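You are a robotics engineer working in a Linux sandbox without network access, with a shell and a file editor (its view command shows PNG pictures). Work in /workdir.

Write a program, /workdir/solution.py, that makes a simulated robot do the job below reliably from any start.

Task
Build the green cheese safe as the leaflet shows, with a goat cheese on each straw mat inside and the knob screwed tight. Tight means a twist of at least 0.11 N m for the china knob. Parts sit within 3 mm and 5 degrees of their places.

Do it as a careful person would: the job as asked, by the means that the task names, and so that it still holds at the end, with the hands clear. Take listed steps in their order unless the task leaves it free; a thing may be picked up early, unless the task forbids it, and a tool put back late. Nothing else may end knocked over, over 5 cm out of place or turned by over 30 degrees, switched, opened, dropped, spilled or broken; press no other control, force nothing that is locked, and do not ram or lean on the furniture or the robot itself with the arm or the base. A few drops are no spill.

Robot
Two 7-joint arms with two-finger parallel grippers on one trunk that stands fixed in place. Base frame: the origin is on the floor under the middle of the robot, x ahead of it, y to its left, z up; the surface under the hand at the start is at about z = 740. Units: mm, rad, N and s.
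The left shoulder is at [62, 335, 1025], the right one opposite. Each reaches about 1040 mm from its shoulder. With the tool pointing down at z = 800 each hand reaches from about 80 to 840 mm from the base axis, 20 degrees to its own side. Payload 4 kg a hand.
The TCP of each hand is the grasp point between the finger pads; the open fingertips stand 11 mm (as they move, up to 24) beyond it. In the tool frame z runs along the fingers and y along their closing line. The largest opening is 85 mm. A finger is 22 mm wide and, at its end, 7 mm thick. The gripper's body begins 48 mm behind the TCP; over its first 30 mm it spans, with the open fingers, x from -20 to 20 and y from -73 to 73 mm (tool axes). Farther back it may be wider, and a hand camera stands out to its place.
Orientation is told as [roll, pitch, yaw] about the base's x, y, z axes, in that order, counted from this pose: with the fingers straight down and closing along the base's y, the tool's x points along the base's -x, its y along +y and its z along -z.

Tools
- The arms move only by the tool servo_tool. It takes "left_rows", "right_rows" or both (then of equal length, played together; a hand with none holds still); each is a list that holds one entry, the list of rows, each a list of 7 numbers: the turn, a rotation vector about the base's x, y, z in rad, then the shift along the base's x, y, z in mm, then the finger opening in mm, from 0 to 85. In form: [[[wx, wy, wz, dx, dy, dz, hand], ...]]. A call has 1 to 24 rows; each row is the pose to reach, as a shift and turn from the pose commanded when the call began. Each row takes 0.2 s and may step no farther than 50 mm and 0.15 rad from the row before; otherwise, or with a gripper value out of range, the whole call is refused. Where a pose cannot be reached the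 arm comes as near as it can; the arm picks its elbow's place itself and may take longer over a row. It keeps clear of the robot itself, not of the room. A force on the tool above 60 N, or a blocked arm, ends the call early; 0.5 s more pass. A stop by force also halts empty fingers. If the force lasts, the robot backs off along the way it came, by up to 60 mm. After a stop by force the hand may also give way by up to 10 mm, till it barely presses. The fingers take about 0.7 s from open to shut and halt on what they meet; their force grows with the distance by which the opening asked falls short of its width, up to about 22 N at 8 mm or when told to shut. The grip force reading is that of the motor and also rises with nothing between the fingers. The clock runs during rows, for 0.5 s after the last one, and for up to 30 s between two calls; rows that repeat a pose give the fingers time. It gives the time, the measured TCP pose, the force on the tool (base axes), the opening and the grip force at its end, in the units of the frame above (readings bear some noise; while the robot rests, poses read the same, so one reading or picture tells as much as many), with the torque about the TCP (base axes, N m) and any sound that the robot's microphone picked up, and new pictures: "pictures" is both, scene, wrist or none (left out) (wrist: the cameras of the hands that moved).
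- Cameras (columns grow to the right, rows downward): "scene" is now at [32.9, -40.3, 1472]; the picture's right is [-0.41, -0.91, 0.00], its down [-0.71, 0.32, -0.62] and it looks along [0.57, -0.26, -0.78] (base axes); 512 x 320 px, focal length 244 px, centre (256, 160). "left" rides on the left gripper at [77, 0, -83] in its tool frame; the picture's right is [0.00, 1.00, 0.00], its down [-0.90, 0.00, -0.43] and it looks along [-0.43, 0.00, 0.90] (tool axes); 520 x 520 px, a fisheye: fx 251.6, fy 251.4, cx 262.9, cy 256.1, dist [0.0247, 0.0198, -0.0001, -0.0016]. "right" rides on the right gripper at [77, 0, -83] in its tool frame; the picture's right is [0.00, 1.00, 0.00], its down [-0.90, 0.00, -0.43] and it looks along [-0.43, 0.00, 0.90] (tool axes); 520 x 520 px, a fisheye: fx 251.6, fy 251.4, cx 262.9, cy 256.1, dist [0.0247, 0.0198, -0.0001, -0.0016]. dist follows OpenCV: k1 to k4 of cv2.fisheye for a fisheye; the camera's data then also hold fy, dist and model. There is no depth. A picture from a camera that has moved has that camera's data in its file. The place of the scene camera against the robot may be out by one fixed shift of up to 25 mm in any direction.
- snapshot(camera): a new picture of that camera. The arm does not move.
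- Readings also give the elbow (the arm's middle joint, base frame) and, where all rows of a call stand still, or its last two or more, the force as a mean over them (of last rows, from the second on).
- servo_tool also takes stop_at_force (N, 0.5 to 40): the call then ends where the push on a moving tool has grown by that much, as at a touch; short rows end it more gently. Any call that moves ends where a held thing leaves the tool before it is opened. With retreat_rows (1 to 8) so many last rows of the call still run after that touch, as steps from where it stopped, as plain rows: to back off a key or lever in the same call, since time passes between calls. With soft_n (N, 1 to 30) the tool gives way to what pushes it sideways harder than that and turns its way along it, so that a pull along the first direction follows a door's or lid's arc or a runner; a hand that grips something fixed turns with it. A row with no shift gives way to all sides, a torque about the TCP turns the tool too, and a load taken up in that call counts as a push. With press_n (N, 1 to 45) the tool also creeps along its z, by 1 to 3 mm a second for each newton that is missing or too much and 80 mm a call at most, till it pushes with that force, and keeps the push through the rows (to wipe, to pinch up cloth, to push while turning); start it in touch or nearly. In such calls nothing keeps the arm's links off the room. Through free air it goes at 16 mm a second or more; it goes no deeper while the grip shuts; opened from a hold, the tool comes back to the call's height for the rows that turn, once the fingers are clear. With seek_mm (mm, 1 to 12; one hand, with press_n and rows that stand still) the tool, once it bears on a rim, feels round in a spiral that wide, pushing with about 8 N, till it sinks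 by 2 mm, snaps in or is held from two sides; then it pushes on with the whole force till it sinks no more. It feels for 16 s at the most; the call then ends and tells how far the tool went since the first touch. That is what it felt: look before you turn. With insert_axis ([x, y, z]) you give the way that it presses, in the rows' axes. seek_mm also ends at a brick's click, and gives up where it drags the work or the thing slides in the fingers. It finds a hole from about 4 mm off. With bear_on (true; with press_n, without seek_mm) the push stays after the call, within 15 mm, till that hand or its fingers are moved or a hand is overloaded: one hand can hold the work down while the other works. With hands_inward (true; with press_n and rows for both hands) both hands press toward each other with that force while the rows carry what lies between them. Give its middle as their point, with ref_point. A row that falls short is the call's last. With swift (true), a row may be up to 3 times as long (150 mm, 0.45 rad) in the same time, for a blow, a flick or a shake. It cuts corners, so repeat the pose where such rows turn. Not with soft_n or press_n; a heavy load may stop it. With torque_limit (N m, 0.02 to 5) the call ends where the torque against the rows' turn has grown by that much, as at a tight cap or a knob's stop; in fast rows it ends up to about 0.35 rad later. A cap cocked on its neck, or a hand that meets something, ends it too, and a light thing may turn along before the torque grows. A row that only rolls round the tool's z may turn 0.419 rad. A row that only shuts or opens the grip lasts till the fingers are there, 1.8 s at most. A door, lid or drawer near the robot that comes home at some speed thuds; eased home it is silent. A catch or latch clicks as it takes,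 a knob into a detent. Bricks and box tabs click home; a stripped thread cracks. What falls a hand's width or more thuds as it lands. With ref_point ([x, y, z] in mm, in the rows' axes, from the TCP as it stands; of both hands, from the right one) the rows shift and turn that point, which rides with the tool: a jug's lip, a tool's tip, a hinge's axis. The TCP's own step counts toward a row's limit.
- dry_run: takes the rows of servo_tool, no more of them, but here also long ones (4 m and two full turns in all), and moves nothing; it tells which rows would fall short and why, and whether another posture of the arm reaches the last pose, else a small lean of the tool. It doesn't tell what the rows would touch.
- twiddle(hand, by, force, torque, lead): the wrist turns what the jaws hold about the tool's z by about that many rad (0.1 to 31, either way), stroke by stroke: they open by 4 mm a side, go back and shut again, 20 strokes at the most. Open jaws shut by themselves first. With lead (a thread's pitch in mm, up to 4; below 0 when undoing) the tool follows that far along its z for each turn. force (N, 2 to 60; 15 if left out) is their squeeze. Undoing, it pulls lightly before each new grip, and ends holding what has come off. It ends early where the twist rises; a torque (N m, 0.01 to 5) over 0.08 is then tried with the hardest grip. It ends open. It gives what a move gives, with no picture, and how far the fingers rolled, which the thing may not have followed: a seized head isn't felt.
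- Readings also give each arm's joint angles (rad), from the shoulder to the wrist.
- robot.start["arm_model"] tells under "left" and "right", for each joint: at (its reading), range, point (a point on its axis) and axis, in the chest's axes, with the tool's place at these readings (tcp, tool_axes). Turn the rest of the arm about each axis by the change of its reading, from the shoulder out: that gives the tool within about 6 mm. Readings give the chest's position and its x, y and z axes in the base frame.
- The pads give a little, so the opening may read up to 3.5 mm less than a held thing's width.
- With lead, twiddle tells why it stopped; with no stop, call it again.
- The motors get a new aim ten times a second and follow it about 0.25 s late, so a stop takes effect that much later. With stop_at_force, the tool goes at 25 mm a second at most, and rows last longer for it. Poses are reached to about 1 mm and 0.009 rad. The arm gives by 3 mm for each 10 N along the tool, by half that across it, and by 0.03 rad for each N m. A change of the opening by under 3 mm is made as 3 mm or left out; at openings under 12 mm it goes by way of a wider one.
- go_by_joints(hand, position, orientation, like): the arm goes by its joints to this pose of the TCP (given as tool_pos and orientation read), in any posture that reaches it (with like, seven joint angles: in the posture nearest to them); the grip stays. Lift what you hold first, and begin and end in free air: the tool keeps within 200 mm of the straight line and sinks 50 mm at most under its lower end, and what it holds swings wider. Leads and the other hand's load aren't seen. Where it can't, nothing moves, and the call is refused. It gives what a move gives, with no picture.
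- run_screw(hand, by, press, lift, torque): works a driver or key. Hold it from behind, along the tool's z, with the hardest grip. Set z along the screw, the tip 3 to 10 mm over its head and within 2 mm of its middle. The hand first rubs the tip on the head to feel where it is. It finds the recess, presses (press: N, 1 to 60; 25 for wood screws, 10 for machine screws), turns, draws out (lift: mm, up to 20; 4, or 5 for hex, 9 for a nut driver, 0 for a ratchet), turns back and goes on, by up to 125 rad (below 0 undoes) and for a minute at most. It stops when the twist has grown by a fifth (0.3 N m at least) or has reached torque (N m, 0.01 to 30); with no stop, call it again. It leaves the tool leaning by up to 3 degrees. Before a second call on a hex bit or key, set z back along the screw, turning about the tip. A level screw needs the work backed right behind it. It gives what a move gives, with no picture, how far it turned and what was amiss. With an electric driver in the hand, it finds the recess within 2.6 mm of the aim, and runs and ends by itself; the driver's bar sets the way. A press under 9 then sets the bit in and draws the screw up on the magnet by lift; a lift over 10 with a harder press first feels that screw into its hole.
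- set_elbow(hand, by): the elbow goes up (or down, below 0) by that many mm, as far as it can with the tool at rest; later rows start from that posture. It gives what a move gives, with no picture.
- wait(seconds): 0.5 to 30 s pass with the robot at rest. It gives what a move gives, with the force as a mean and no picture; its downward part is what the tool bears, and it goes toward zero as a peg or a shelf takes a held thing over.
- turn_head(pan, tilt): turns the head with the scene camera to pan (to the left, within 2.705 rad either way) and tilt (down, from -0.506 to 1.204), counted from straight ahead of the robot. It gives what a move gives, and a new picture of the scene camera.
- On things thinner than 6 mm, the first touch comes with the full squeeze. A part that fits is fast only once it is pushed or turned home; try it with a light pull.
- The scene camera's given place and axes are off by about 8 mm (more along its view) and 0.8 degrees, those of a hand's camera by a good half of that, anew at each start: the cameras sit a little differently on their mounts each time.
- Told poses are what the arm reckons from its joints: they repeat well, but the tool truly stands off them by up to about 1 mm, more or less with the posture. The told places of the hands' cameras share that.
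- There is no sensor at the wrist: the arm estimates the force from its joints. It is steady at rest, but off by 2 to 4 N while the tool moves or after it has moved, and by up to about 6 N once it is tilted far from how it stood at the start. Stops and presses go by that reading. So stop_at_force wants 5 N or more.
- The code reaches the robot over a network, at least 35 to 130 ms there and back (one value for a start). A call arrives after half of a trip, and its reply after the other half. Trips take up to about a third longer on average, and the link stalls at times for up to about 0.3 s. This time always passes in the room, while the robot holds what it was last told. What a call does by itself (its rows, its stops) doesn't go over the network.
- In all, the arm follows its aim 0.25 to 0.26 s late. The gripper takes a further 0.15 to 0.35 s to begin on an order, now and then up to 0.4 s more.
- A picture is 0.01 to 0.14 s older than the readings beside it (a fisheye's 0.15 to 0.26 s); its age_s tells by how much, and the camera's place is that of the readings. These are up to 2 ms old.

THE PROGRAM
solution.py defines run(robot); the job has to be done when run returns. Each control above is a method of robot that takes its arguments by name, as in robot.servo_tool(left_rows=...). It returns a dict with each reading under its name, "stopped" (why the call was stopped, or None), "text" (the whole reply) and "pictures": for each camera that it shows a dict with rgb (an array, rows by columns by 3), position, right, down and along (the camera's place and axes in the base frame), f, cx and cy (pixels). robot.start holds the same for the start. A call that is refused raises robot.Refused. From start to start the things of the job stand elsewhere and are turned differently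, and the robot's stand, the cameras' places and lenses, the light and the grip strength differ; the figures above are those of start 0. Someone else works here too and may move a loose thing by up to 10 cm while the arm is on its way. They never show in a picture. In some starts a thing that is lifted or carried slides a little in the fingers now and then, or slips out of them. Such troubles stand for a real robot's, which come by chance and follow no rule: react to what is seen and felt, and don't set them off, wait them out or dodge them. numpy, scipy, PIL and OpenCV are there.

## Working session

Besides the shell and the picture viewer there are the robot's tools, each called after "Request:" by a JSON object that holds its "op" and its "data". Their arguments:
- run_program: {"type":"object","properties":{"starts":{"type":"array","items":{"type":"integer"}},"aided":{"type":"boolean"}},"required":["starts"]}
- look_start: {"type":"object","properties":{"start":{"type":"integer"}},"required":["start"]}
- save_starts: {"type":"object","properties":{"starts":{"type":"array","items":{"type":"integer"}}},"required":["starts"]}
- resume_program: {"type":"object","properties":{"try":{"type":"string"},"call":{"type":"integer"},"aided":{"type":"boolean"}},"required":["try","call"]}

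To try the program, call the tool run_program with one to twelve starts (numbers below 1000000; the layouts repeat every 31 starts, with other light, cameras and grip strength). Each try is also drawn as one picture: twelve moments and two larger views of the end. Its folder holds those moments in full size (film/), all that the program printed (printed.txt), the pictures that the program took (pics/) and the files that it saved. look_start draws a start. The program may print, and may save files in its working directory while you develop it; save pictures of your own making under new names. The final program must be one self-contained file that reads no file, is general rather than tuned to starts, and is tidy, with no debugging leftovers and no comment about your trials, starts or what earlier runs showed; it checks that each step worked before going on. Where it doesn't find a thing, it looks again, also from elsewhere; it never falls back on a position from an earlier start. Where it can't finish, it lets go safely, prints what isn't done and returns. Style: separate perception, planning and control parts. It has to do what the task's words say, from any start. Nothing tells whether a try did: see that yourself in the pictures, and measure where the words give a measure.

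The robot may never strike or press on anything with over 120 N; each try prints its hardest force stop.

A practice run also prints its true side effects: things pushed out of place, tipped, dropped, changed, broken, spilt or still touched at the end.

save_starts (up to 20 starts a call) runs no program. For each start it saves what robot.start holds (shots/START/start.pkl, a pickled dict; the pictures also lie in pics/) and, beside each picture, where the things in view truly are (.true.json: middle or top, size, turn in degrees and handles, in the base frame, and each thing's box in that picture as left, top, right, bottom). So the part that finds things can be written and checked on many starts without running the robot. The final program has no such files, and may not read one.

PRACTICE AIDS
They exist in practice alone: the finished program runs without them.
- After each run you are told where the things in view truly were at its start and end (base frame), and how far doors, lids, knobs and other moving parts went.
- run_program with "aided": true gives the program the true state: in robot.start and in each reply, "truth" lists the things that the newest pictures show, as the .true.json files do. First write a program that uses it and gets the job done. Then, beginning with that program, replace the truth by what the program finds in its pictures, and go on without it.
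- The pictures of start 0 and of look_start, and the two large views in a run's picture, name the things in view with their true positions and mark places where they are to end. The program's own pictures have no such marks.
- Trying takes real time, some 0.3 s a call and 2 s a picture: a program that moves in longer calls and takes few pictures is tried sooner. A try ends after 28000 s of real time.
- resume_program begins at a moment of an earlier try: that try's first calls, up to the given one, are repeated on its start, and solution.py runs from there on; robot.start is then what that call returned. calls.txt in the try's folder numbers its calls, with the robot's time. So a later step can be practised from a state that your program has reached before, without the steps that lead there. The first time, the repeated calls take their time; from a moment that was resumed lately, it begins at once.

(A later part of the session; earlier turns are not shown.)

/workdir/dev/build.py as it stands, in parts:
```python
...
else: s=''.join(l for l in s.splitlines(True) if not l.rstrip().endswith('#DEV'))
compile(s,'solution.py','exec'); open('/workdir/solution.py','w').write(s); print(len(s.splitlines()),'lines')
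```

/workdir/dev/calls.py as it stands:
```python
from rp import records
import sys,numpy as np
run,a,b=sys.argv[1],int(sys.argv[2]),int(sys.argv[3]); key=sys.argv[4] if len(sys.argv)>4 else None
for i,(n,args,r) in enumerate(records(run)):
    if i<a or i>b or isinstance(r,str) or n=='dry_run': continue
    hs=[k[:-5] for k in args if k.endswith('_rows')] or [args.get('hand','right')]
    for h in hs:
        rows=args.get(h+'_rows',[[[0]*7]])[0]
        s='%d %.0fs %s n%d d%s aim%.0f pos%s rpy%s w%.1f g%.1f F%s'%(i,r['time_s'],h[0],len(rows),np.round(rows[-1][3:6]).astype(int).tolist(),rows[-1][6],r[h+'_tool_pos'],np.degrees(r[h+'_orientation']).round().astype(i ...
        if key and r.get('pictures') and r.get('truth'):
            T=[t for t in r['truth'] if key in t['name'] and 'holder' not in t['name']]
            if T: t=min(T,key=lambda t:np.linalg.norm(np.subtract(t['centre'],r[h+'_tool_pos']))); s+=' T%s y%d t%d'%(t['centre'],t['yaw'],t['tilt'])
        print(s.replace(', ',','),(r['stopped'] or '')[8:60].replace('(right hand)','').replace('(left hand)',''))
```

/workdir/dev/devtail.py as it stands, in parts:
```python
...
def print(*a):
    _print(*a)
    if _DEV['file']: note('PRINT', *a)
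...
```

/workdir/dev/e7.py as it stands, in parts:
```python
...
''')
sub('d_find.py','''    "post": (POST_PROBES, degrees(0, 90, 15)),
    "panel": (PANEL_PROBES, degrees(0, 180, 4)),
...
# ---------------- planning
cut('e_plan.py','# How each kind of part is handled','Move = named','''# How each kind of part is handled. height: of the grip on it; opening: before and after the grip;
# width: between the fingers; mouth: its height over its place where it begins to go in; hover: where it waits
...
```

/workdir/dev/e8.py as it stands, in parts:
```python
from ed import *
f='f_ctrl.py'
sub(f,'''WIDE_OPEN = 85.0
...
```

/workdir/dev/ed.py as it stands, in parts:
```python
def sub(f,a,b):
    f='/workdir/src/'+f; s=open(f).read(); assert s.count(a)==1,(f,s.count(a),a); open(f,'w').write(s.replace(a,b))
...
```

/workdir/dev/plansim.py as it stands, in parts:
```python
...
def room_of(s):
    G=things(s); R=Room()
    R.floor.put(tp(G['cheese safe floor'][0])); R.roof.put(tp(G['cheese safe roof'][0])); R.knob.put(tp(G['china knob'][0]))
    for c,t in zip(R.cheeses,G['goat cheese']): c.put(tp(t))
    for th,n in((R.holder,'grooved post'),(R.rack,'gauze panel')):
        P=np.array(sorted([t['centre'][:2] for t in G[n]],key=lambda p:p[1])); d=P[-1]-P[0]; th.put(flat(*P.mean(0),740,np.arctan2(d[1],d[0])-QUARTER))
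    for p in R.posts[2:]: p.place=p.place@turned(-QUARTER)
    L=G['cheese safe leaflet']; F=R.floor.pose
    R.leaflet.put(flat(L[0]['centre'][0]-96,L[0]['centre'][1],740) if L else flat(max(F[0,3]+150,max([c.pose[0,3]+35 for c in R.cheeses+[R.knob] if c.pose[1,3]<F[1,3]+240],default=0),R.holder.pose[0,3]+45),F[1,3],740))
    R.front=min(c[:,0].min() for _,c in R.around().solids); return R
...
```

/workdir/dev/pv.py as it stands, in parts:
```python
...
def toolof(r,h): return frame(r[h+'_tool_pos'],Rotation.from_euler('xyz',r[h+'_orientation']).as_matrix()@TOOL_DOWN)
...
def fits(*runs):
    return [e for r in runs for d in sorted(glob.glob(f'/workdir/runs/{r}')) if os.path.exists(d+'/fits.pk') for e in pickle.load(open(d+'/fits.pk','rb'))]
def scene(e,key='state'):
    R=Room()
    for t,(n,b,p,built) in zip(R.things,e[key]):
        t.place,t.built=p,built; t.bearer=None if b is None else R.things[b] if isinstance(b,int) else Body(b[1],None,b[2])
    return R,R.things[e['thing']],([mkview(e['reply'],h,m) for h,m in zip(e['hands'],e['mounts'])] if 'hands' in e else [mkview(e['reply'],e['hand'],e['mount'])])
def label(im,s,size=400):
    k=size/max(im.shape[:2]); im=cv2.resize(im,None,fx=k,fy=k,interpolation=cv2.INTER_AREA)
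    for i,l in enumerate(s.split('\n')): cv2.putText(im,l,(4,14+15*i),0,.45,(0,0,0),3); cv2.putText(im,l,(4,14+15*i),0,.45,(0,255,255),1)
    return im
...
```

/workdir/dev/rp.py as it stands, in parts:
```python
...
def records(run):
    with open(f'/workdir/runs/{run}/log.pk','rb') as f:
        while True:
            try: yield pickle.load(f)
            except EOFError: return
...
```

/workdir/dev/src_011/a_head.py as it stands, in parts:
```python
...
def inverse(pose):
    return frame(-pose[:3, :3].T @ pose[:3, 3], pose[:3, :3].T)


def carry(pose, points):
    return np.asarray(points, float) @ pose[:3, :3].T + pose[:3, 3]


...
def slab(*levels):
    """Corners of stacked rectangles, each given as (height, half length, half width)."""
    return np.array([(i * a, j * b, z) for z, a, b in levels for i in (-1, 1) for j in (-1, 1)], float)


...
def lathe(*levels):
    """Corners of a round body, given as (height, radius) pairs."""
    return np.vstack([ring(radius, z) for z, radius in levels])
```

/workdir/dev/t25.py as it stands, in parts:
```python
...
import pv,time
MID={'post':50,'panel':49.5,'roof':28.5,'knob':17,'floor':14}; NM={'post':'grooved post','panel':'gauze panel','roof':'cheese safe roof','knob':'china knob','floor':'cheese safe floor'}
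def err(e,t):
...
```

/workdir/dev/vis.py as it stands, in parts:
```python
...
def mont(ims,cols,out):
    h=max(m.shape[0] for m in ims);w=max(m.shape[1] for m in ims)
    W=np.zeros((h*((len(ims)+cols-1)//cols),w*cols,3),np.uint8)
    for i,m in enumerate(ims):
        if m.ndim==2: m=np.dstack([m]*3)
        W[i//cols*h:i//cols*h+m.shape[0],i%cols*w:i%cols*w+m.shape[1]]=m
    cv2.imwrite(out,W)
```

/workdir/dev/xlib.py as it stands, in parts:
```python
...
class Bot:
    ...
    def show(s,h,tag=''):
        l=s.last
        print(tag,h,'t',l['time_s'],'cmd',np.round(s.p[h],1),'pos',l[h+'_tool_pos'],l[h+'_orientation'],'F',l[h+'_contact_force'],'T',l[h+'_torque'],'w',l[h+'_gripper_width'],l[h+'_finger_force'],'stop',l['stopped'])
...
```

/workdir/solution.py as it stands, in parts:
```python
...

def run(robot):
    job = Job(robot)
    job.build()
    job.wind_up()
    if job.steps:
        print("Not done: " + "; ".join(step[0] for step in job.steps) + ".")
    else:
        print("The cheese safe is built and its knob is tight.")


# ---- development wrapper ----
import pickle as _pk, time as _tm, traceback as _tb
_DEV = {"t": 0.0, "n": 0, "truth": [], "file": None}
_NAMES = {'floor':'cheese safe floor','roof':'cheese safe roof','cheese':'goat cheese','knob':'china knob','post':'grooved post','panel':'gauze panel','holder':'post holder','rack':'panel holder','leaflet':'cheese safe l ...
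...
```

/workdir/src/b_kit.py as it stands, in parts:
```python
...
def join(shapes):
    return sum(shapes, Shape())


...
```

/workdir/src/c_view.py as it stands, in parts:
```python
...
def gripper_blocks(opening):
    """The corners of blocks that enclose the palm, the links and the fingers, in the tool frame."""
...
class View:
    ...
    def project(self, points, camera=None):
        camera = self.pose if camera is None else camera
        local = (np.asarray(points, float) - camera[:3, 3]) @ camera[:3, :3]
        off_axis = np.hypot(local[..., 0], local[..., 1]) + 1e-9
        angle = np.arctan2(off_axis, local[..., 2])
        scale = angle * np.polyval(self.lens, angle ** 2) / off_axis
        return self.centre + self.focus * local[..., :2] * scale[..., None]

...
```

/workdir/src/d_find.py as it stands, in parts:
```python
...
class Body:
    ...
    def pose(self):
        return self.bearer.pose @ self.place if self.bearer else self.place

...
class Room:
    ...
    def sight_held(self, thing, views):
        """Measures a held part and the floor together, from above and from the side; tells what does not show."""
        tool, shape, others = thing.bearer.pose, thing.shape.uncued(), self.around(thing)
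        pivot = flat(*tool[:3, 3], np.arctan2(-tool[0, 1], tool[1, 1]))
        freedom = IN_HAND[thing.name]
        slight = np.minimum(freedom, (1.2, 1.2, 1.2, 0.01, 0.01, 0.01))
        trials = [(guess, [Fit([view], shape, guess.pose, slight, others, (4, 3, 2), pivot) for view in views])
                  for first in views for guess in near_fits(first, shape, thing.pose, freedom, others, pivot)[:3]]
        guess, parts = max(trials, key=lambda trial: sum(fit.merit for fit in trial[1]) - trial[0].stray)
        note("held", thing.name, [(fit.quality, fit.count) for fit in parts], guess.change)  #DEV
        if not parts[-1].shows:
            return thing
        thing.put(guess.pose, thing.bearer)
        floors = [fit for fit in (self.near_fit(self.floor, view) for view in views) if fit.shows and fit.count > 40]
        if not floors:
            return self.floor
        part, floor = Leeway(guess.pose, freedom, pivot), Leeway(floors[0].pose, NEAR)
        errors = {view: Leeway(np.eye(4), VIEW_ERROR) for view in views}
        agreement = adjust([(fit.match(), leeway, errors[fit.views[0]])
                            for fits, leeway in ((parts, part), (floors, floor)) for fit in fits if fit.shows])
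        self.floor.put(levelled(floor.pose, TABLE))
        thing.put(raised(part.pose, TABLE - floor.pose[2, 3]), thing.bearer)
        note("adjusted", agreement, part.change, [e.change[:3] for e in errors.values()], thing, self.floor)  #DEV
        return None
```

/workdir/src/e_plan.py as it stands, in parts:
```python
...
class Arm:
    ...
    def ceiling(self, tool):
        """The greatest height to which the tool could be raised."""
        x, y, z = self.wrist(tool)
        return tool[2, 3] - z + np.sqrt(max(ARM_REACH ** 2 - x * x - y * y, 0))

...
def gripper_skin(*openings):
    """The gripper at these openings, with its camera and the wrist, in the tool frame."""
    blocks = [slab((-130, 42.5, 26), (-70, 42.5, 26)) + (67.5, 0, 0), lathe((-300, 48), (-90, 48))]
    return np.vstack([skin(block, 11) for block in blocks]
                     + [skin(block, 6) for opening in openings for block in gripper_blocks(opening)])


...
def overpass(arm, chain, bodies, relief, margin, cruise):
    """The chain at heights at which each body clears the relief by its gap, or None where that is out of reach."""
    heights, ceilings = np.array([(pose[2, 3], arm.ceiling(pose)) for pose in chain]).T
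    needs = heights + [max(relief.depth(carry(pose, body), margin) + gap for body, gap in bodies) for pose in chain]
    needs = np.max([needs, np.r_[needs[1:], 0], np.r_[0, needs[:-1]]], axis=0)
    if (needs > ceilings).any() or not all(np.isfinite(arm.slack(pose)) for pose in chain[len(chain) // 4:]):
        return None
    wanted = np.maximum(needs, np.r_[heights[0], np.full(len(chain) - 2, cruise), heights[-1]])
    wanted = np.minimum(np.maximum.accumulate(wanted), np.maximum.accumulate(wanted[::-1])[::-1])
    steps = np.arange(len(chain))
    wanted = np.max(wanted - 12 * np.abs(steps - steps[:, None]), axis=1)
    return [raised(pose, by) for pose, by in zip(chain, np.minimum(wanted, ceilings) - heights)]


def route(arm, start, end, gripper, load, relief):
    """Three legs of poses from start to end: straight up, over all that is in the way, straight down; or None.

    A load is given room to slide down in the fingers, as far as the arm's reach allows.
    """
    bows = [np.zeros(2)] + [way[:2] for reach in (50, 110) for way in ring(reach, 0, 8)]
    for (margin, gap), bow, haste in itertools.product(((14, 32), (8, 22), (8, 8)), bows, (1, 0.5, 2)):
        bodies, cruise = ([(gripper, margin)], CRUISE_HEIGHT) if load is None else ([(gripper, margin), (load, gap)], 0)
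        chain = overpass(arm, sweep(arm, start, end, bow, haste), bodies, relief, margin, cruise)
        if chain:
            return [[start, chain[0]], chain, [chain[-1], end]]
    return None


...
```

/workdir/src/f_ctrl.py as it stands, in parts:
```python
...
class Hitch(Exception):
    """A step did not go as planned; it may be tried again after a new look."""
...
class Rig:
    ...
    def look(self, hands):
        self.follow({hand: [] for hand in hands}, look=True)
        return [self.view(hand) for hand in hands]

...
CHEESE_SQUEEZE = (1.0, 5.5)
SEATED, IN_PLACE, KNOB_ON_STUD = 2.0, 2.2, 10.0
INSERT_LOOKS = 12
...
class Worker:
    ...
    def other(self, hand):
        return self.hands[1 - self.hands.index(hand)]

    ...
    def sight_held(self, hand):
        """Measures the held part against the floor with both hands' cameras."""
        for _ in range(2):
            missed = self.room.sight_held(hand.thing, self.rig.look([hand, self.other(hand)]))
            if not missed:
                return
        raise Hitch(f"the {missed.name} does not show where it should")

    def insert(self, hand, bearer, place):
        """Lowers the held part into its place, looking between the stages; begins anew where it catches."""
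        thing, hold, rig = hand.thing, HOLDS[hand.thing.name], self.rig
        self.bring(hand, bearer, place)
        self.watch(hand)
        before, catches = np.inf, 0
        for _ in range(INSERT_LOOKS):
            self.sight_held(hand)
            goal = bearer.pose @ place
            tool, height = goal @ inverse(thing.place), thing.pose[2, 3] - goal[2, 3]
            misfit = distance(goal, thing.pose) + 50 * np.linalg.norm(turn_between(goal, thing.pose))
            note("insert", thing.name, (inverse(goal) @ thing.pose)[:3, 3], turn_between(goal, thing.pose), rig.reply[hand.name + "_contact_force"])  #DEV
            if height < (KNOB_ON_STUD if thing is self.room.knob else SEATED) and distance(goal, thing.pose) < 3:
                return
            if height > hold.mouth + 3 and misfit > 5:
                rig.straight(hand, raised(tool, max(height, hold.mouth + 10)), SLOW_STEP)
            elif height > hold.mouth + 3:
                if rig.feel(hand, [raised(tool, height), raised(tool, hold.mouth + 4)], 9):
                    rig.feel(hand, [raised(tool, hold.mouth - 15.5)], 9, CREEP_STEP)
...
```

View /workdir/v/a.png

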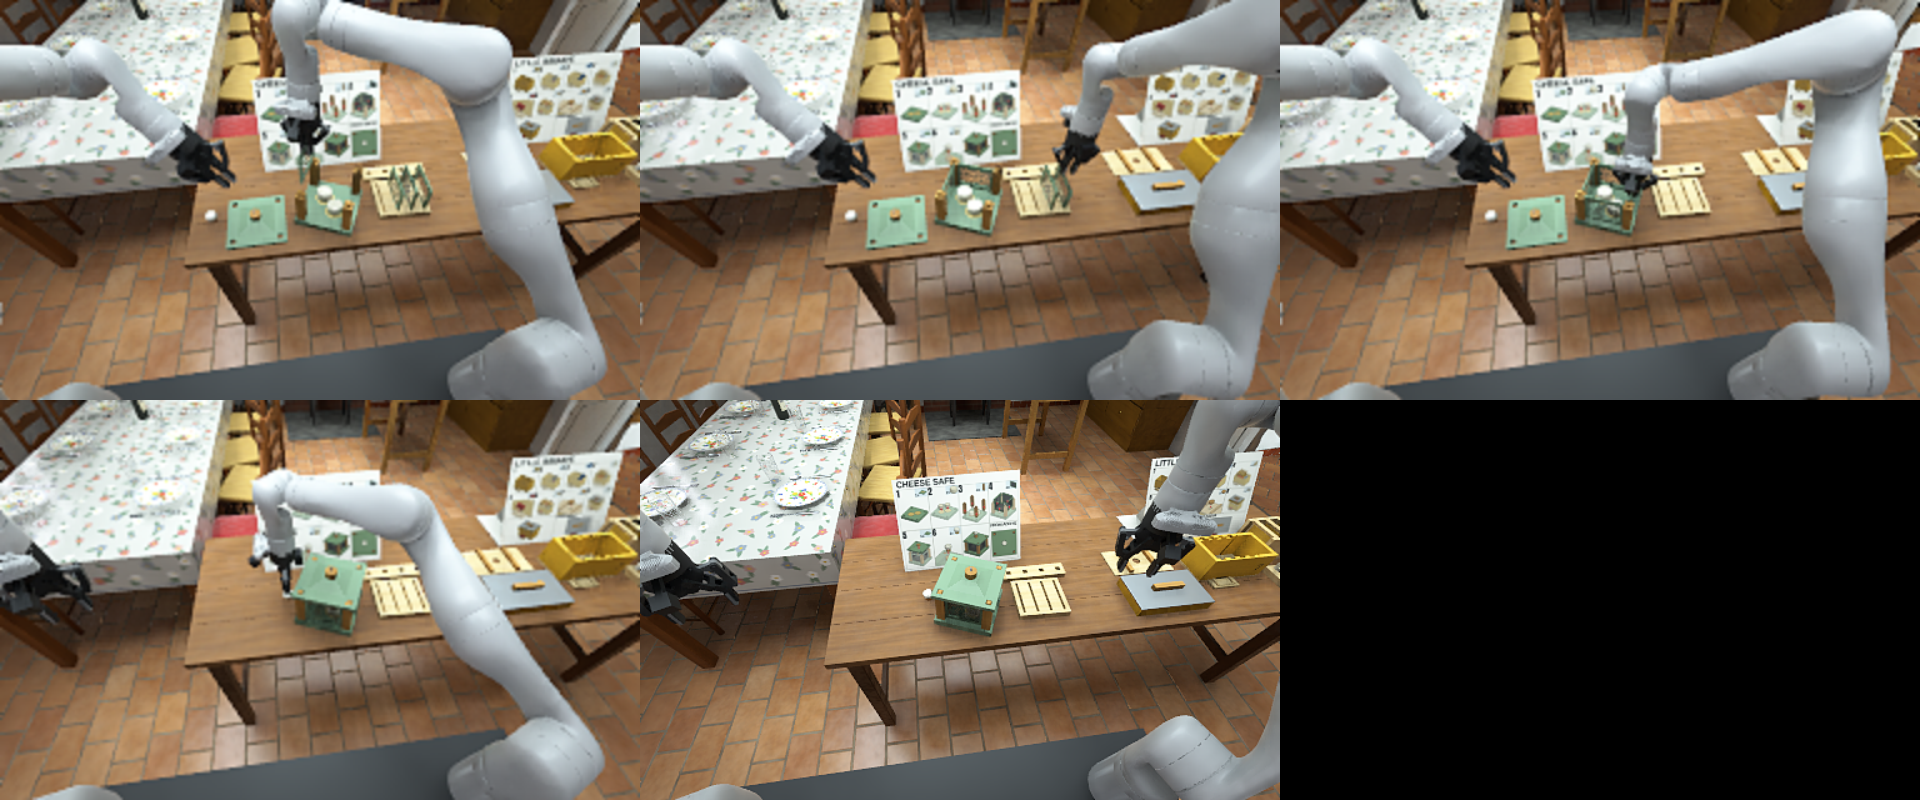

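```bash
cd /workdir/dev; cat > t27.py <<'E'
from pv import *
from rp import records
for i,(n,a,r) in enumerate(records('015_start105')):
    if i==192: print(r['text'][-700:]); break
ims=[]
for run,ns in (('015_start108',[206]),('015_start104',[174]),('015_start102',None)):
    E=[e for e in fits(run) if e['kind']=='sight_held' and (ns is None or e['n'] in ns)]
    if ns is None: E=E[::4][:4]
    for e in E:
        R,t,V=scene(e); v=V[1]; tool=V[0].tool
        im=cv2.resize(v.raw[:,:,::-1],None,fx=3,fy=3,interpolation=cv2.INTER_CUBIC)
        blocks=[slab((-130, 42.5, 26), (-70, 42.5, 26)) + (67.5, 0, 0), lathe((-300, 48), (-90, 48))]+gripper_blocks(e['reply'][e['hands'][0]+'_gripper_width'])
        for b in blocks:
            P=(v.project(carry(tool,b))*3+1).round().astype(np.int32); cv2.polylines(im,[cv2.convexHull(P)],True,(255,0,255),1,cv2.LINE_AA)
        c=(v.project(carry(tool,(0,0,-70)))*3).astype(int); r=330
        im=np.pad(im,((r,r),(r,r),(0,0)))[c[1]:c[1]+2*r,c[0]:c[0]+2*r]
        eye=carry(inverse(tool),v.pose[:3,3])
        ims.append(label(im,'%s %d eye %s'%(run,e['n'],eye.round()),600))
mont(ims,3,'/workdir/v/a.png')
E
python3 t27.py
```

```text
ft_elbow: [132.0, 352.2, 1439.1]
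right_tool_pos: [638.8, 25.7, 795.8]
right_orientation: [0.009, -0.009, -1.573]
right_contact_force: [-1.2, -0.9, 0.6]
right_torque: [0.23, -0.32, 0.1]
right_gripper_width: 52.5
right_finger_force: 0.1
right_joint angles: [0.382, 1.194, -0.588, 0.749, 0.578, 1.311, 0.782]
right_elbow: [423.7, -191.1, 1183.1]
right joints allow a turn about the tool's z of: [4.189, -2.443]
chest position: [0.0, 0.0, 1024.8]
chest axes: [[1.0, 0.0, 0.0], [0.0, 1.0, 0.0], [0.0, 0.0, 1.0]]
head pan, tilt: [-0.129, 0.892]
stopped in row 9 (right hand): the force on the tool changed by as much as was asked; the commanded pose now lies on the row's line, as far along as the tool got
```

View /workdir/v/a.png

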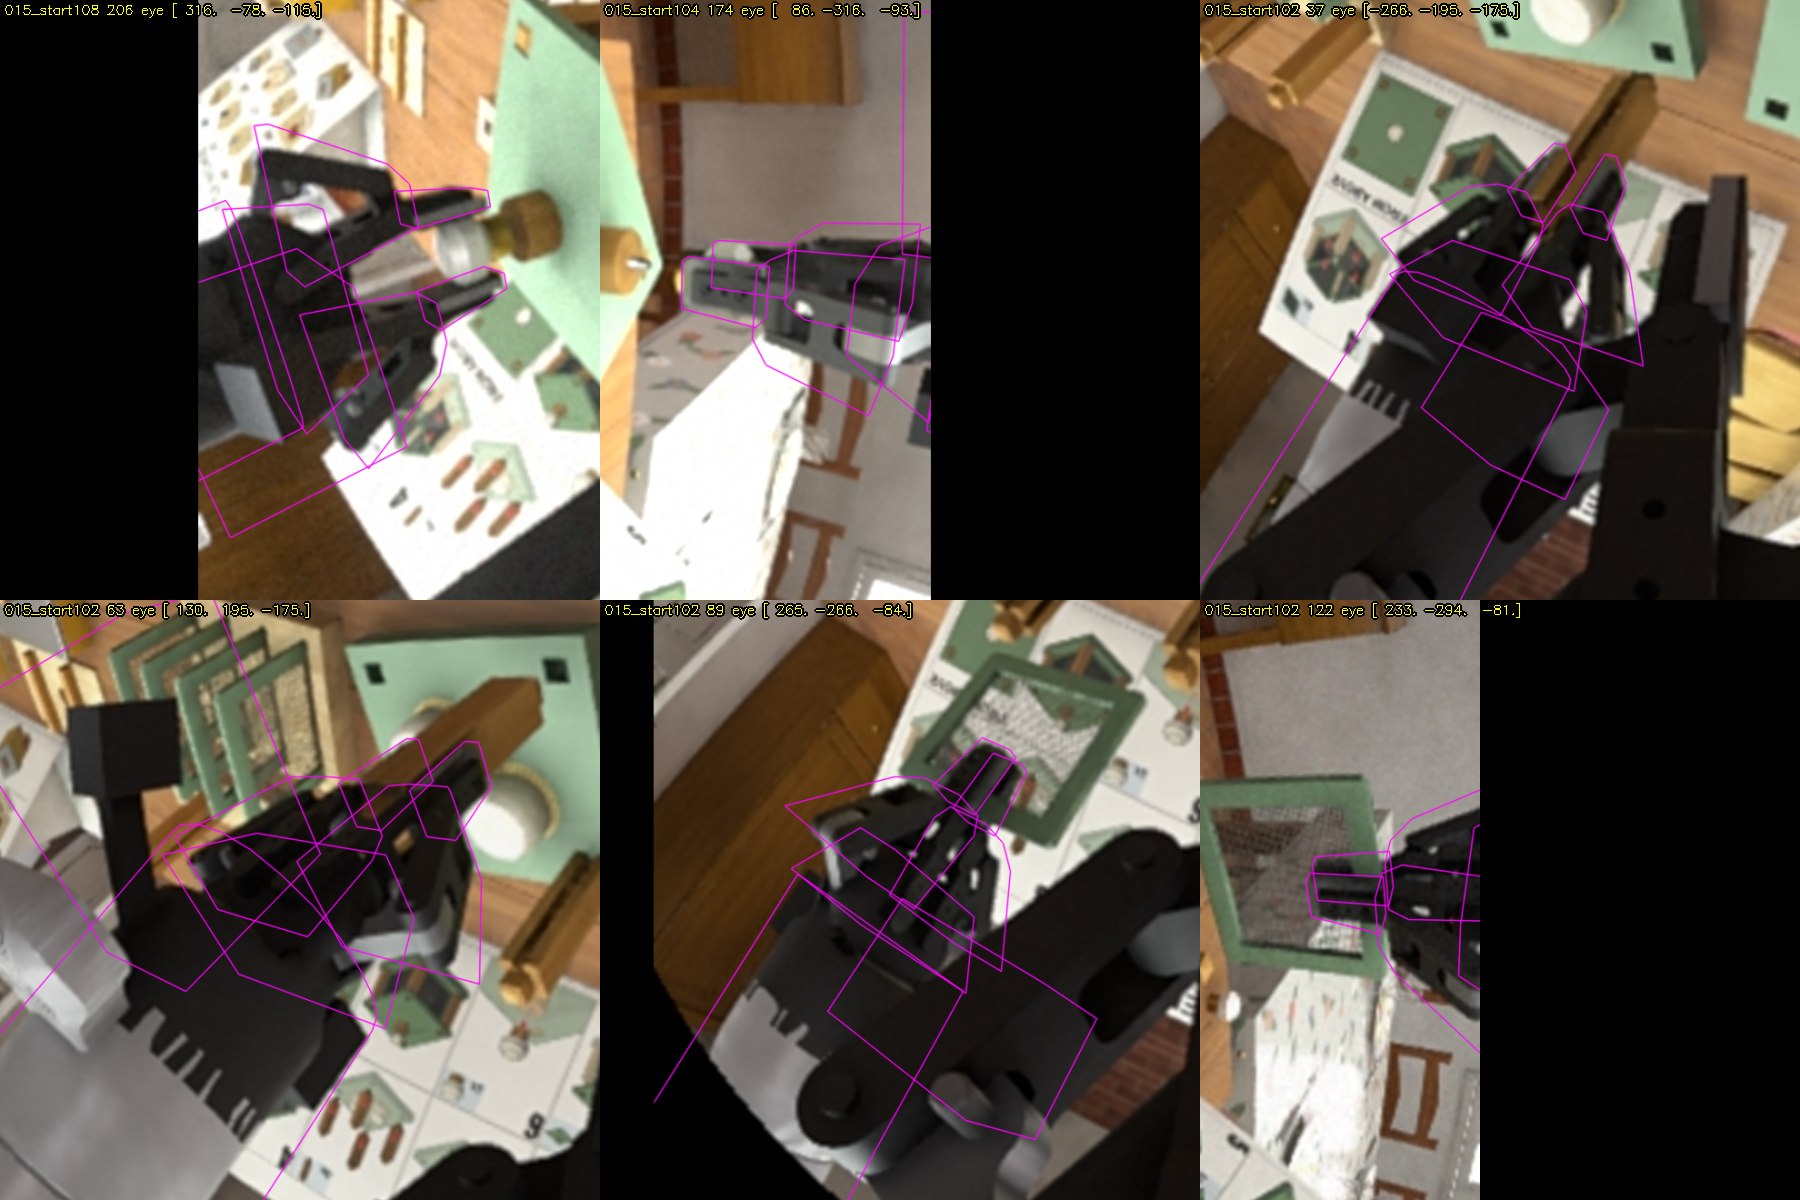

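```bash
cd /workdir/dev; cat > e9.py <<'E'
from ed import *
sub('d_find.py',"""        if not parts[-1].shows:
            return thing""","""        if not parts[-1 if parts[-1].count > 12 else 0].shows:
            return thing""")
sub('e_plan.py',"""    blocks = [slab((-130, 42.5, 26), (-70, 42.5, 26)) + (67.5, 0, 0), lathe((-300, 48), (-90, 48))]
""","""    blocks = [slab((-130, 42.5, 26), (-70, 42.5, 26)) + (67.5, 0, 0), lathe((-300, 48), (-140, 60), (-84, 60)),
              slab((-205, 40, 47), (-140, 40, 47)) + (42, 0, 0)]
""")
sub('e_plan.py',"""    heights, ceilings = np.array([(pose[2, 3], arm.ceiling(pose)) for pose in chain]).T
""","""    heights, ceilings = np.array([(pose[2, 3], arm.ceiling(pose)) for pose in chain]).T
    ceilings += max(0.0, min(heights[0] + 6 - ceilings[0], 20))
""")
sub('e_plan.py',"((14, 32), (8, 22), (8, 8))","((14, 32), (8, 22), (8, 8), (4, 5))")
sub('f_ctrl.py',"SEATED, IN_PLACE, KNOB_ON_STUD = 2.0, 2.2, 10.0","SEATED, IN_PLACE, KNOB_ON_STUD = 3.0, 2.2, 10.0")
sub('f_ctrl.py','''        """Measures the held part against the floor with both hands' cameras."""
        for _ in range(2):
            missed = self.room.sight_held(hand.thing, self.rig.look([hand, self.other(hand)]))
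            if not missed:
                return
        raise Hitch(f"the {missed.name} does not show where it should")
''','''        """Measures the held part against the floor with both hands' cameras; tells what does not show."""
        for _ in range(2):
            missed = self.room.sight_held(hand.thing, self.rig.look([hand, self.other(hand)]))
            if not missed:
                break
        return missed
''')
sub('f_ctrl.py',"""            self.sight_held(hand)
            goal = bearer.pose @ place
            tool, height = goal @ inverse(thing.place), thing.pose[2, 3] - goal[2, 3]
""","""            missed = self.sight_held(hand)
            goal = bearer.pose @ place
            tool, height = goal @ inverse(thing.place), thing.pose[2, 3] - goal[2, 3]
            if missed and height > hold.mouth - 2:
                raise Hitch(f"the {missed.name} does not show where it should")
""")
E
cat ed.py; python3 e9.py; grep -n "slipped" ../runs/*/notes.txt | cut -c1-150; cat > t28.py <<'E'
from pv import *
from rp import records
for d in sorted(glob.glob('/workdir/runs/'+sys.argv[1])):
    if not os.path.exists(d+'/log.pk'): continue
    run=os.path.basename(d); t0=None; pend=None; prev=None; k=0
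    for i,(n,a,r) in enumerate(records(run)):
        if isinstance(r,str) or n=='dry_run': continue
        for h in('left','right'):
            rows=a.get(h+'_rows')
            if rows and len(rows[0])==4 and abs(rows[0][-1][5]-22)<.1: t0=prev['time_s']; p0=prev[h+'_tool_pos']; k+=1
        if r.get('stopped') and 'left the tool' in r['stopped']:
            h='left' if '(left' in r['stopped'] or ('left_rows' in a and 'right_rows' not in a) else 'right'
            print(run,i,'take',k,'t since take %.1f'%(r['time_s']-t0),'from',p0,'at',r[h+'_tool_pos'],'w',prev[h+'_gripper_width'],r[h+'_gripper_width'],r['stopped'][:22],'rows',len(a[h+'_rows'][0]), [l for l in r['text'].split('\n') if 'sound' in l or 'thud' in l]); pend=3
        if pend and r.get('truth') and r.get('pictures'):
            T=[t for t in r['truth'] if t['tilt']>3 and 'leaflet' not in t['name']]
            if T: print('     ',[(t['name'],t['centre'],t['tilt']) for t in T]); pend=0
            else: pend-=1
        prev=r
    print(run,'takes',k)
E
python3 t28.py '01[1-5]*'
```

```text
def sub(f,a,b):
    f='/workdir/src/'+f; s=open(f).read(); assert s.count(a)==1,(f,s.count(a),a); open(f,'w').write(s.replace(a,b))
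def cut(f,a,b,new):
    f='/workdir/src/'+f; s=open(f).read(); i=s.index(a); j=s.index(b,i+1) if b else len(s); open(f,'w').write(s[:i]+new+s[j:])
../runs/011_start76/notes.txt:235:155 380s PRINT Looking again: the panel slipped out of the hand
../runs/011_start76/notes.txt:236:155 380s PRINT Not done: the panel slipped out of the hand
../runs/011_start95/notes.txt:217:139 335s PRINT Looking again: the roof slipped out of the hand
../runs/014_start64/notes.txt:39:24 60s PRINT Hitch: the cheese slipped out of the hand
../runs/014_start64/notes.txt:223:149 312s PRINT Hitch: the panel slipped out of the hand
../runs/014_start95/notes.txt:395:233 521s PRINT Hitch: the panel slipped out of the hand
../runs/015_start103/notes.txt:56:36 96s PRINT Hitch: the cheese slipped out of the hand
../runs/015_start103/notes.txt:331:209 443s PRINT Hitch: the panel slipped out of the hand
011_start101 takes 0
011_start62 takes 0
011_start64 takes 0
011_start67 takes 0Traceback (most recent call last):
  File "/workdir/dev/t28.py", line 13, in <module>
    print(run,i,'take',k,'t since take %.1f'%(r['time_s']-t0),'from',p0,'at',r[h+'_tool_pos'],'w',prev[h+'_gripper_width'],r[h+'_gripper_width'],r['stopped'][:22],'rows',len(a[h+'_rows'][0]), [l for l in r['text'].split('\n') if 'sound' in l or 'thud' in l]); pend=3
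                                              ~~~~~~~~~~~^~~
TypeError: unsupported operand type(s) for -: 'float' and 'NoneType'
```

```bash
cd /workdir/dev; python3 t28.py '01[3-5]*' | grep -v takes; python3 calls.py 015_start103 200 212 gauze; python3 calls.py 015_start103 30 37 goat;  python3 calls.py 014_start64 144 150 gauze; python3 calls.py 014_start64 20 24 goat; python3 calls.py 014_start95 228 233 gauze; python3 calls.py 011_start76 150 156 gauze; python3 calls.py 011_start95 135 139 roof
```

```text
013_start95 21 take 1 t since take 24.1 from [766.3, 166.8, 767.4] at [875.9, 240.6, 767.6] w 60.8 49.8 stopped in row 6 (left rows 6 []
014_start64 23 take 2 t since take 2.8 from [876.9, 238.4, 767.8] at [818.9, 167.7, 800.0] w 49.7 48.0 stopped in row 5 (left rows 21 []
014_start64 148 take 10 t since take 3.0 from [604.6, -322.0, 831.8] at [617.3, -251.5, 953.2] w 6.0 0.0 stopped in row 6 (righ rows 10 []
      [('gauze panel', [657.0, -247.0, 769.0], 90)]
014_start82 24 take 1 t since take 25.7 from [784.1, 95.6, 766.9] at [857.3, 292.7, 767.3] w 60.0 54.3 stopped in row 6 (left rows 6 []
014_start95 21 take 1 t since take 22.3 from [766.8, 167.0, 767.2] at [875.2, 240.8, 767.9] w 60.8 49.8 stopped in row 6 (left rows 6 []
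014_start95 232 take 10 t since take 4.9 from [596.4, -362.9, 831.4] at [547.1, -124.0, 983.2] w 6.1 0.0 stopped in row 14 (rig rows 14 []
      [('grooved post', [563.0, -194.0, 819.0], 4), ('gauze panel', [545.0, -128.0, 889.0], 43)]
015_start103 35 take 3 t since take 1.8 from [626.3, -15.1, 795.1] at [626.1, -14.9, 817.2] w 49.6 48.0 stopped in row 4 (left rows 4 []
015_start103 208 take 13 t since take 4.1 from [592.6, -288.4, 831.6] at [523.1, -84.3, 989.5] w 6.0 0.0 stopped in row 12 (rig rows 14 ['heard: thud']
      [('gauze panel', [544.0, -96.0, 781.0], 35)]
200 427s r n1 d[0,0,0] aim20 pos[461.4,41.3,852.5] rpy[1,0,-106] w20.0 g0.0 F[-1.8,0.8,-1.2] 
201 428s r n3 d[0,0,50] aim20 pos[461.0,41.3,902.6] rpy[1,0,-106] w20.0 g0.1 F[-0.1,-1.4,-2.6] 
202 429s l n2 d[0,0,0] aim14 pos[435.2,278.4,978.8] rpy[-32,14,15] w13.6 g0.0 F[0.7,-2.2,0.0] T[545.0,89.0,817.0] y-16 t0 
202 429s r n2 d[0,0,0] aim20 pos[461.3,41.6,902.8] rpy[1,0,-106] w20.0 g0.1 F[0.1,-1.3,-1.2] T[462.0,41.0,817.0] y74 t0 
204 433s r n17 d[132,-331,-22] aim20 pos[593.3,-289.9,880.5] rpy[0,0,-2] w20.0 g0.2 F[0.2,0.3,-1.6] T[594.0,-289.0,794.0] y-2 t0 
205 436s r n12 d[-1,2,-49] aim20 pos[592.4,-287.9,831.2] rpy[0,0,-2] w20.0 g0.1 F[-0.8,-1.2,-0.8] 
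206 438s r n1 d[0,0,0] aim0 pos[592.6,-288.4,831.6] rpy[0,0,-2] w6.0 g25.3 F[-1.6,0.0,0.2] 
207 439s r n4 d[0,0,22] aim0 pos[592.6,-288.5,854.4] rpy[0,0,-2] w6.0 g25.0 F[-0.2,-0.4,-3.1] 
208 442s r n14 d[-84,246,127] aim0 pos[523.1,-84.3,989.5] rpy[0,0,-13] w0.0 g21.7 F[-1.1,0.3,-2.7] in row 12 : the held thing left the tool
209 443s r n1 d[0,0,0] aim20 pos[523.1,-84.1,989.3] rpy[0,0,-13] w20.0 g0.0 F[-0.7,0.7,-3.1] 
210 447s l n10 d[65,52,31] aim85 pos[499.7,329.6,1009.7] rpy[0,0,9] w84.8 g0.1 F[0.3,-1.7,-0.2] T[545.0,89.0,817.0] y-16 t0 
210 447s r n10 d[-23,-246,21] aim85 pos[499.4,-330.2,1010.4] rpy[0,0,-9] w85.3 g0.0 F[-0.5,1.6,-2.0] T[544.0,-96.0,781.0] y-18 t35 
211 449s l n7 d[80,-30,-25] aim85 pos[579.9,300.4,985.2] rpy[0,-17,8] w84.8 g0.0 F[0.3,-0.6,-1.5] T[545.0,89.0,817.0] y-16 t0 
211 449s r n7 d[81,30,-25] aim85 pos[580.1,-299.8,984.8] rpy[0,-17,-9] w85.3 g0.0 F[0.2,-0.5,-2.5] T[544.0,-96.0,781.0] y-18 t35 
212 451s l n9 d[-40,-175,5] aim85 pos[540.2,124.8,990.2] rpy[0,0,0] w84.8 g0.0 F[0.3,-1.6,1.1] T[545.0,89.0,817.0] y-16 t0 
212 451s r n9 d[-40,175,5] aim85 pos[539.8,-125.2,990.3] rpy[0,0,0] w85.3 g0.2 F[0.5,1.5,-0.3] T[544.0,-96.0,781.0] y-18 t35 
30 86s l n8 d[0,1,-1] aim61 pos[625.3,-14.3,839.5] rpy[0,0,17] w61.2 g0.0 F[0.1,-0.4,-0.8] T[626.0,-16.0,784.0] y108 t0 
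32 88s l n5 d[0,0,1] aim61 pos[625.6,-14.8,840.2] rpy[0,0,17] w61.2 g0.1 F[2.5,-1.2,1.5] T[626.0,-16.0,784.0] y108 t0 
33 91s l n11 d[0,0,-45] aim61 pos[626.3,-15.1,795.0] rpy[0,0,17] w61.2 g0.0 F[1.2,0.4,1.3] 
34 93s l n6 d[0,0,0] aim48 pos[626.3,-15.1,795.1] rpy[0,0,17] w49.6 g2.7 F[1.1,0.5,1.4] 
35 95s l n4 d[0,0,22] aim48 pos[626.1,-14.9,817.2] rpy[0,0,17] w48.0 g0.0 F[0.8,-1.7,-0.2] in row 4 : the held thing left the tool; 
36 96s l n1 d[0,0,0] aim61 pos[626.1,-14.9,817.1] rpy[0,0,17] w61.2 g0.0 F[0.7,-1.7,-0.2] 
37 100s l n15 d[-126,345,193] aim85 pos[499.9,329.7,1010.9] rpy[0,0,8] w85.3 g0.2 F[2.2,-0.7,0.5] T[679.0,16.0,784.0] y-151 t0 
37 100s r n15 d[80,110,-30] aim85 pos[500.3,-330.0,1009.9] rpy[0,0,-9] w85.3 g0.1 F[-2.2,1.9,-2.7] T[626.0,-16.0,784.0] y108 t0 
144 304s r n11 d[11,-280,-22] aim20 pos[604.8,-321.9,880.6] rpy[0,0,-10] w20.0 g0.0 F[-0.1,0.9,-0.2] T[603.0,-322.0,794.0] y-10 t0 
145 307s r n12 d[0,0,-49] aim20 pos[604.7,-322.0,831.8] rpy[0,0,-10] w20.0 g0.1 F[0.2,1.9,-1.2] 
146 308s r n1 d[0,0,0] aim0 pos[604.6,-322.0,831.8] rpy[0,0,-10] w6.0 g22.0 F[0.1,1.9,-1.2] 
147 310s r n4 d[0,0,22] aim0 pos[604.4,-321.8,854.8] rpy[0,0,-10] w6.0 g22.0 F[-1.7,0.9,-1.7] 
148 311s r n10 d[26,147,127] aim0 pos[617.3,-251.5,953.2] rpy[0,0,2] w0.0 g18.6 F[-0.1,1.3,-1.0] in row 6 : the held thing left the tool;
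149 312s r n1 d[0,0,0] aim20 pos[617.0,-251.6,953.1] rpy[0,0,2] w20.0 g0.1 F[-0.8,1.0,-0.6] 
150 316s l n10 d[46,242,-6] aim85 pos[499.4,329.7,1009.7] rpy[0,0,9] w85.2 g0.0 F[-1.5,-2.2,2.0] T[594.0,-42.0,817.0] y15 t0 
150 316s r n10 d[-117,-78,57] aim85 pos[499.9,-329.5,1009.5] rpy[0,0,-9] w84.8 g0.1 F[0.8,2.1,0.3] T[596.0,-363.0,794.0] y-10 t0 
20 54s l n11 d[0,0,-45] aim61 pos[877.0,238.1,768.0] rpy[0,-24,0] w60.8 g0.1 F[0.4,-1.6,2.0] 
21 56s l n6 d[0,0,0] aim48 pos[876.9,238.4,767.8] rpy[0,-24,0] w49.7 g2.0 F[-0.3,-2.0,1.1] 
22 57s l n4 d[0,0,22] aim48 pos[876.6,238.1,789.6] rpy[0,-24,0] w49.7 g2.5 F[0.6,-2.4,-1.4] 
23 59s l n21 d[-255,-317,28] aim48 pos[818.9,167.7,800.0] rpy[0,-24,-3] w48.0 g0.1 F[-0.1,-1.6,0.5] T[857.0,198.0,756.0] y123 t0 in row 5 : the held thing left the tool; 
24 60s l n1 d[0,0,0] aim61 pos[818.9,167.7,800.5] rpy[0,-24,-3] w60.8 g0.0 F[0.3,-3.1,-0.1] 
228 510s r n9 d[-30,-190,-20] aim20 pos[596.9,-363.3,881.0] rpy[0,0,-10] w20.1 g0.0 F[-0.1,-0.5,1.2] T[596.0,-363.0,794.0] y-10 t0 
229 513s r n12 d[-1,0,-50] aim20 pos[596.4,-362.8,831.2] rpy[0,0,-10] w20.1 g0.1 F[-0.1,0.1,2.7] 
230 514s r n1 d[0,0,0] aim0 pos[596.4,-362.9,831.4] rpy[0,0,-10] w6.1 g27.3 F[-0.1,0.0,2.9] 
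231 516s r n4 d[0,0,22] aim0 pos[597.0,-363.5,853.7] rpy[0,0,-10] w6.1 g27.6 F[-2.0,-0.4,1.0] 
232 519s r n14 d[-50,239,128] aim0 pos[547.1,-124.0,983.2] rpy[0,0,-76] w0.0 g23.0 F[-1.4,0.1,4.5] in row 14 : the held thing left the tool
233 521s r n1 d[0,0,0] aim20 pos[547.1,-124.1,983.1] rpy[0,0,-76] w20.1 g0.1 F[-1.0,-0.6,1.8] 
150 368s r n16 d[-128,-347,58] aim0 pos[420.1,-439.5,1040.1] rpy[0,0,-23] w6.0 g38.3 F[1.0,1.5,-0.9] 
151 371s l n8 d[79,-110,-30] aim85 pos[499.7,329.7,1009.7] rpy[0,0,8] w84.8 g0.1 F[-0.3,-2.4,-0.7] T[596.0,35.0,817.0] y-20 t0 
152 373s l n7 d[80,-30,-25] aim85 pos[580.0,300.0,985.1] rpy[0,-17,9] w84.8 g0.1 F[-0.1,-0.9,-1.2] T[596.0,35.0,817.0] y-20 t0 
153 375s l n9 d[-40,-175,5] aim85 pos[539.5,125.0,989.9] rpy[0,0,0] w84.8 g0.0 F[0.7,-1.3,-0.9] T[596.0,35.0,817.0] y-20 t0 
154 378s l n10 d[-120,315,50] aim85 pos[419.9,441.0,1040.6] rpy[-1,0,23] w84.8 g0.1 F[1.3,-2.0,-1.1] 
155 380s r n18 d[129,347,-58] aim0 pos[462.5,-326.5,989.0] rpy[0,0,-22] w0.0 g32.3 F[-0.6,-0.8,1.4] T[509.0,-5.0,817.0] y70 t0 in row 7 : the held thing left the tool;
156 382s r n6 d[-42,-114,51] aim0 pos[419.8,-439.9,1039.9] rpy[0,0,-23] w0.0 g32.3 F[0.5,-0.5,1.3] 
136 328s r n17 d[62,268,-69] aim54 pos[606.0,142.4,836.2] rpy[0,-5,13] w54.0 g0.1 F[0.0,-0.4,1.0] T[605.0,141.0,768.0] y88 t0 
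137 331s r n11 d[-1,-1,-45] aim54 pos[605.2,140.7,790.8] rpy[0,-5,14] w54.0 g0.0 F[-0.1,1.1,1.3] 
138 333s r n1 d[0,0,0] aim0 pos[605.0,140.9,790.9] rpy[0,-5,14] w33.8 g28.6 F[-0.1,0.9,1.0] 
139 335s r n6 d[0,0,22] aim0 pos[605.1,140.9,813.6] rpy[0,-5,14] w5.3 g27.8 F[-1.0,0.1,1.1] T[606.0,141.0,768.0] y89 t0 in row 6 : the held thing left the tool;
```

```bash
cd /workdir/dev; cat > t29.py <<'E'
# true in-hand offsets at every picture while holding
from pv import *
from rp import records
NM={'post':('grooved post',50,26),'panel':('gauze panel',49.5,6),'roof':('cheese safe roof',28.5,34),'knob':('china knob',17,32.6),'cheese':('goat cheese',16,49.3)}
for d in sorted(glob.glob('/workdir/runs/'+sys.argv[1])):
    if not os.path.exists(d+'/log.pk'): continue
    run=os.path.basename(d); held={}; out=[]; prev=None; last={}
    for i,(n,a,r) in enumerate(records(run)):
        if isinstance(r,str) or n=='dry_run': continue
        for h in('left','right'):
            rows=a.get(h+'_rows')
            if rows and len(rows[0]) in(4,6) and abs(rows[0][-1][5]-22)<.1 and h not in held:
                t=min(last,key=lambda t:np.linalg.norm(np.subtract(t['centre'],prev[h+'_tool_pos']))); held[h]=[t['name'],carry(inverse(toolof(prev,h)),t['centre']),prev['time_s'],[],prev[h+'_finger_force']]
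            if h in held:
                nm,c0,t0,L,g=held[h]
                if r.get('pictures') and r.get('truth'):
                    T=[t for t in r['truth'] if t['name']==nm]
                    if T:
                        c=min((carry(inverse(toolof(r,h)),t['centre']) for t in T),key=lambda c:np.linalg.norm(c-c0))
                        if np.linalg.norm(c-c0)<60: L.append('%.0fs:%.0f'%(r['time_s']-t0,(c-c0)[2]))
                gone='left the tool' in (r.get('stopped') or '')
                if gone or (rows and rows[0][-1][6]>r[h+'_gripper_width']-1 and rows[0][-1][6]>15):
                    if gone or any(abs(float(x.split(':')[1]))>2.5 for x in L): out.append('%s#%d g%.0f %s%s'%(nm.split()[-1],i,g,','.join(L[:7]),' GONE %.0fs'%(r['time_s']-t0) if gone else ''))
                    del held[h]
        if r.get('truth'): last=r['truth']
        prev=r
    print(run,*out,sep='\n    ')
E
python3 t29.py '01[1-5]*'
```

```text
011_start101
011_start62
011_start64
    panel#95 g22 2s:17,6s:19,12s:4,14s:4
011_start67
011_start70
    post#110 g22 2s:0,6s:0,11s:-1,16s:-1,20s:-1,28s:-2,30s:-2
011_start76
    post#82 g40 2s:-0,6s:5,10s:5
    panel#155 g38 2s:0,5s:20,16s:20,26s:21,36s:21,43s:20,45s:20 GONE 101s
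011_start82
011_start95
    roof#139 g29 2s:24 GONE 2s
013_start67
013_start70
    post#139 g22 7s:-0,13s:0,15s:0,23s:-1,25s:-1,28s:0,39s:-0
013_start82
013_start95
    post#151 g29 11s:1,18s:0,20s:0,30s:3,31s:3
014_start101
014_start64
    cheese#23 g2 3s:45 GONE 3s
    panel#125 g22 7s:7,14s:7,20s:7
    panel#148 g22  GONE 3s
014_start67
    panel#347 g36 9s:1,16s:-0,22s:0,25s:-0,30s:-0,36s:0,42s:-0
014_start70
014_start82
014_start95
    panel#209 g28 6s:0,13s:1,19s:-0,22s:0,27s:1,29s:0,36s:1
    panel#232 g27  GONE 5s
015_start102
    panel#158 g39 6s:24,12s:24
015_start103
    cheese#35 g3  GONE 2s
    post#111 g27 6s:32,8s:31,11s:30,13s:30,15s:30,21s:30,25s:30
    panel#186 g25 6s:22,13s:22
    panel#208 g25  GONE 4s
015_start104
    panel#99 g36 6s:22,9s:22,15s:22
    panel#127 g36 6s:18,12s:17
015_start105
015_start106
015_start107
    post#42 g26 8s:4,15s:4
015_start108
015_start109
```

```bash
cd /workdir/dev; sed -n 200,212p ../runs/015_start103/calls.txt | cut -c1-160; cat > x2.py <<'E'
from rp import records
import sys,json
L=[(n,a) for i,(n,a,r) in enumerate(records('015_start103')) if 205<=i<=208]
src='''
L=%s
def run(robot):
    D=%d
    for k,(n,a) in enumerate(L):
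        if k==0:
            rows=a['right_rows'][0]
            for j in range(1,6): rows.append(rows[11][:5]+[rows[11][5]-D*j/5,20.0])
        r=getattr(robot,n)(**a)
        print(k,r['right_tool_pos'],r['right_gripper_width'],r['right_finger_force'],r['stopped'])
    r=robot.servo_tool(right_rows=[[[0]*7]*2],pictures='both')
    print([(t['name'],t['centre'],t['tilt']) for t in r['truth'] if 'gauze' in t['name']])
'''%(repr(L),int(sys.argv[1]))
open('/workdir/solution.py','w').write(src)
E
python3 x2.py 25
```

```text
200 427.0 s servo_tool
201 428.2 s servo_tool
202 429.1 s servo_tool
203 429.4 s dry_run
204 433.4 s servo_tool
205 436.5 s servo_tool
206 437.9 s servo_tool
207 439.3 s servo_tool
208 442.0 s servo_tool
209 443.2 s servo_tool
210 446.6 s servo_tool
211 448.7 s servo_tool
212 451.1 s servo_tool
```

Request:
{"op": "resume_program", "data": {"try": "runs/015_start103", "call": 204, "aided": true}}

```text
start 103: the program ran to its end; ended at 444 s after 5 calls; force stops 0; side effects: none; picture: runs/016_start103/film.png
truly, at the start (base frame, mm): cheese safe floor middle [653.0, -1.0, 754.0], turned -13.0 degrees; grooved post middle [735.0, -186.0, 810.0], turned -94.0 degrees; gauze panel middle [597.0, -205.0, 794.0], turned -2.0 degrees; grooved post middle [730.0, -244.0, 810.0], turned -94.0 degrees; gauze panel middle [595.0, -247.0, 794.0], turned -2.0 degrees; grooved post middle [726.0, -302.0, 810.0], turned -4.0 degrees; gauze panel middle [594.0, -289.0, 794.0], turned -2.0 degrees; grooved post middle [722.0, -360.0, 810.0], turned -4.0 degrees; gauze panel middle [592.0, -331.0, 794.0], turned -2.0 degrees; goat cheese middle [736.0, 168.0, 756.0], turned 105.0 degrees; goat cheese middle [710.0, 321.0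, 756.0], turned -153.0 degrees; cheese safe roof middle [548.0, 262.0, 768.0], turned -107.0 degrees; china knob middle [660.0, 409.0, 757.0], turned 154.0 degrees; hive roof middle [548.0, -635.0, 768.0], turned -90.0 degrees; crown board middle [710.0, -635.0, 750.0], turned -90.0 degrees; mating hive body middle [627.0, -900.0, 790.0], turned -90.0 degrees
truly, at the end (base frame, mm): cheese safe floor middle [527.0, 24.0, 754.0], turned -16.0 degrees; grooved post middle [480.0, 107.0, 818.0], turned -105.0 degrees; gauze panel middle [545.0, 89.0, 817.0], turned -16.0 degrees; grooved post middle [611.0, 71.0, 818.0], turned 165.0 degrees; gauze panel middle [593.0, 5.0, 817.0], turned -106.0 degrees; grooved post middle [574.0, -60.0, 818.0], turned 74.0 degrees; gauze panel middle [459.0, -87.0, 760.0], turned 10.0 degrees; grooved post middle [443.0, -23.0, 818.0], turned -13.0 degrees; gauze panel middle [462.0, 43.0, 817.0], turned 73.0 degrees; goat cheese middle [500.0, 10.0, 784.0], turned 105.0 degrees; goat cheese middle [555.0, 37.0, 784.0], turned -155.0 degrees; cheese safe roof middle [548.0, 262.0, 768.0], turned -107.0 degrees; china knob middle [660.0, 409.0, 757.0], turned 154.0 degrees; panel holder middle [595.0, -268.0, 752.0], turned -92.0 degrees; post holder middle [728.0, -273.0, 750.0], turned -94.0 degrees; cheese safe leaflet middle [884.0, 0.0, 873.0], turned -90.0 degrees
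0 [592.4, -288.1, 806.7] 20.0 0.1 None
1 [592.3, -288.0, 806.7] 6.0 25.7 None
2 [593.0, -288.1, 829.3] 6.0 25.0 None
3 [519.5, -75.2, 970.3] 0.0 21.9 stopped in row 12 (right hand): the held thing left the tool; the commanded pose is now the measured one
[('gauze panel', [545.0, 89.0, 817.0], 0), ('gauze panel', [593.0, 5.0, 817.0], 0), ('gauze panel', [459.0, -87.0, 760.0], 75), ('gauze panel', [462.0, 43.0, 817.0], 0)]
```

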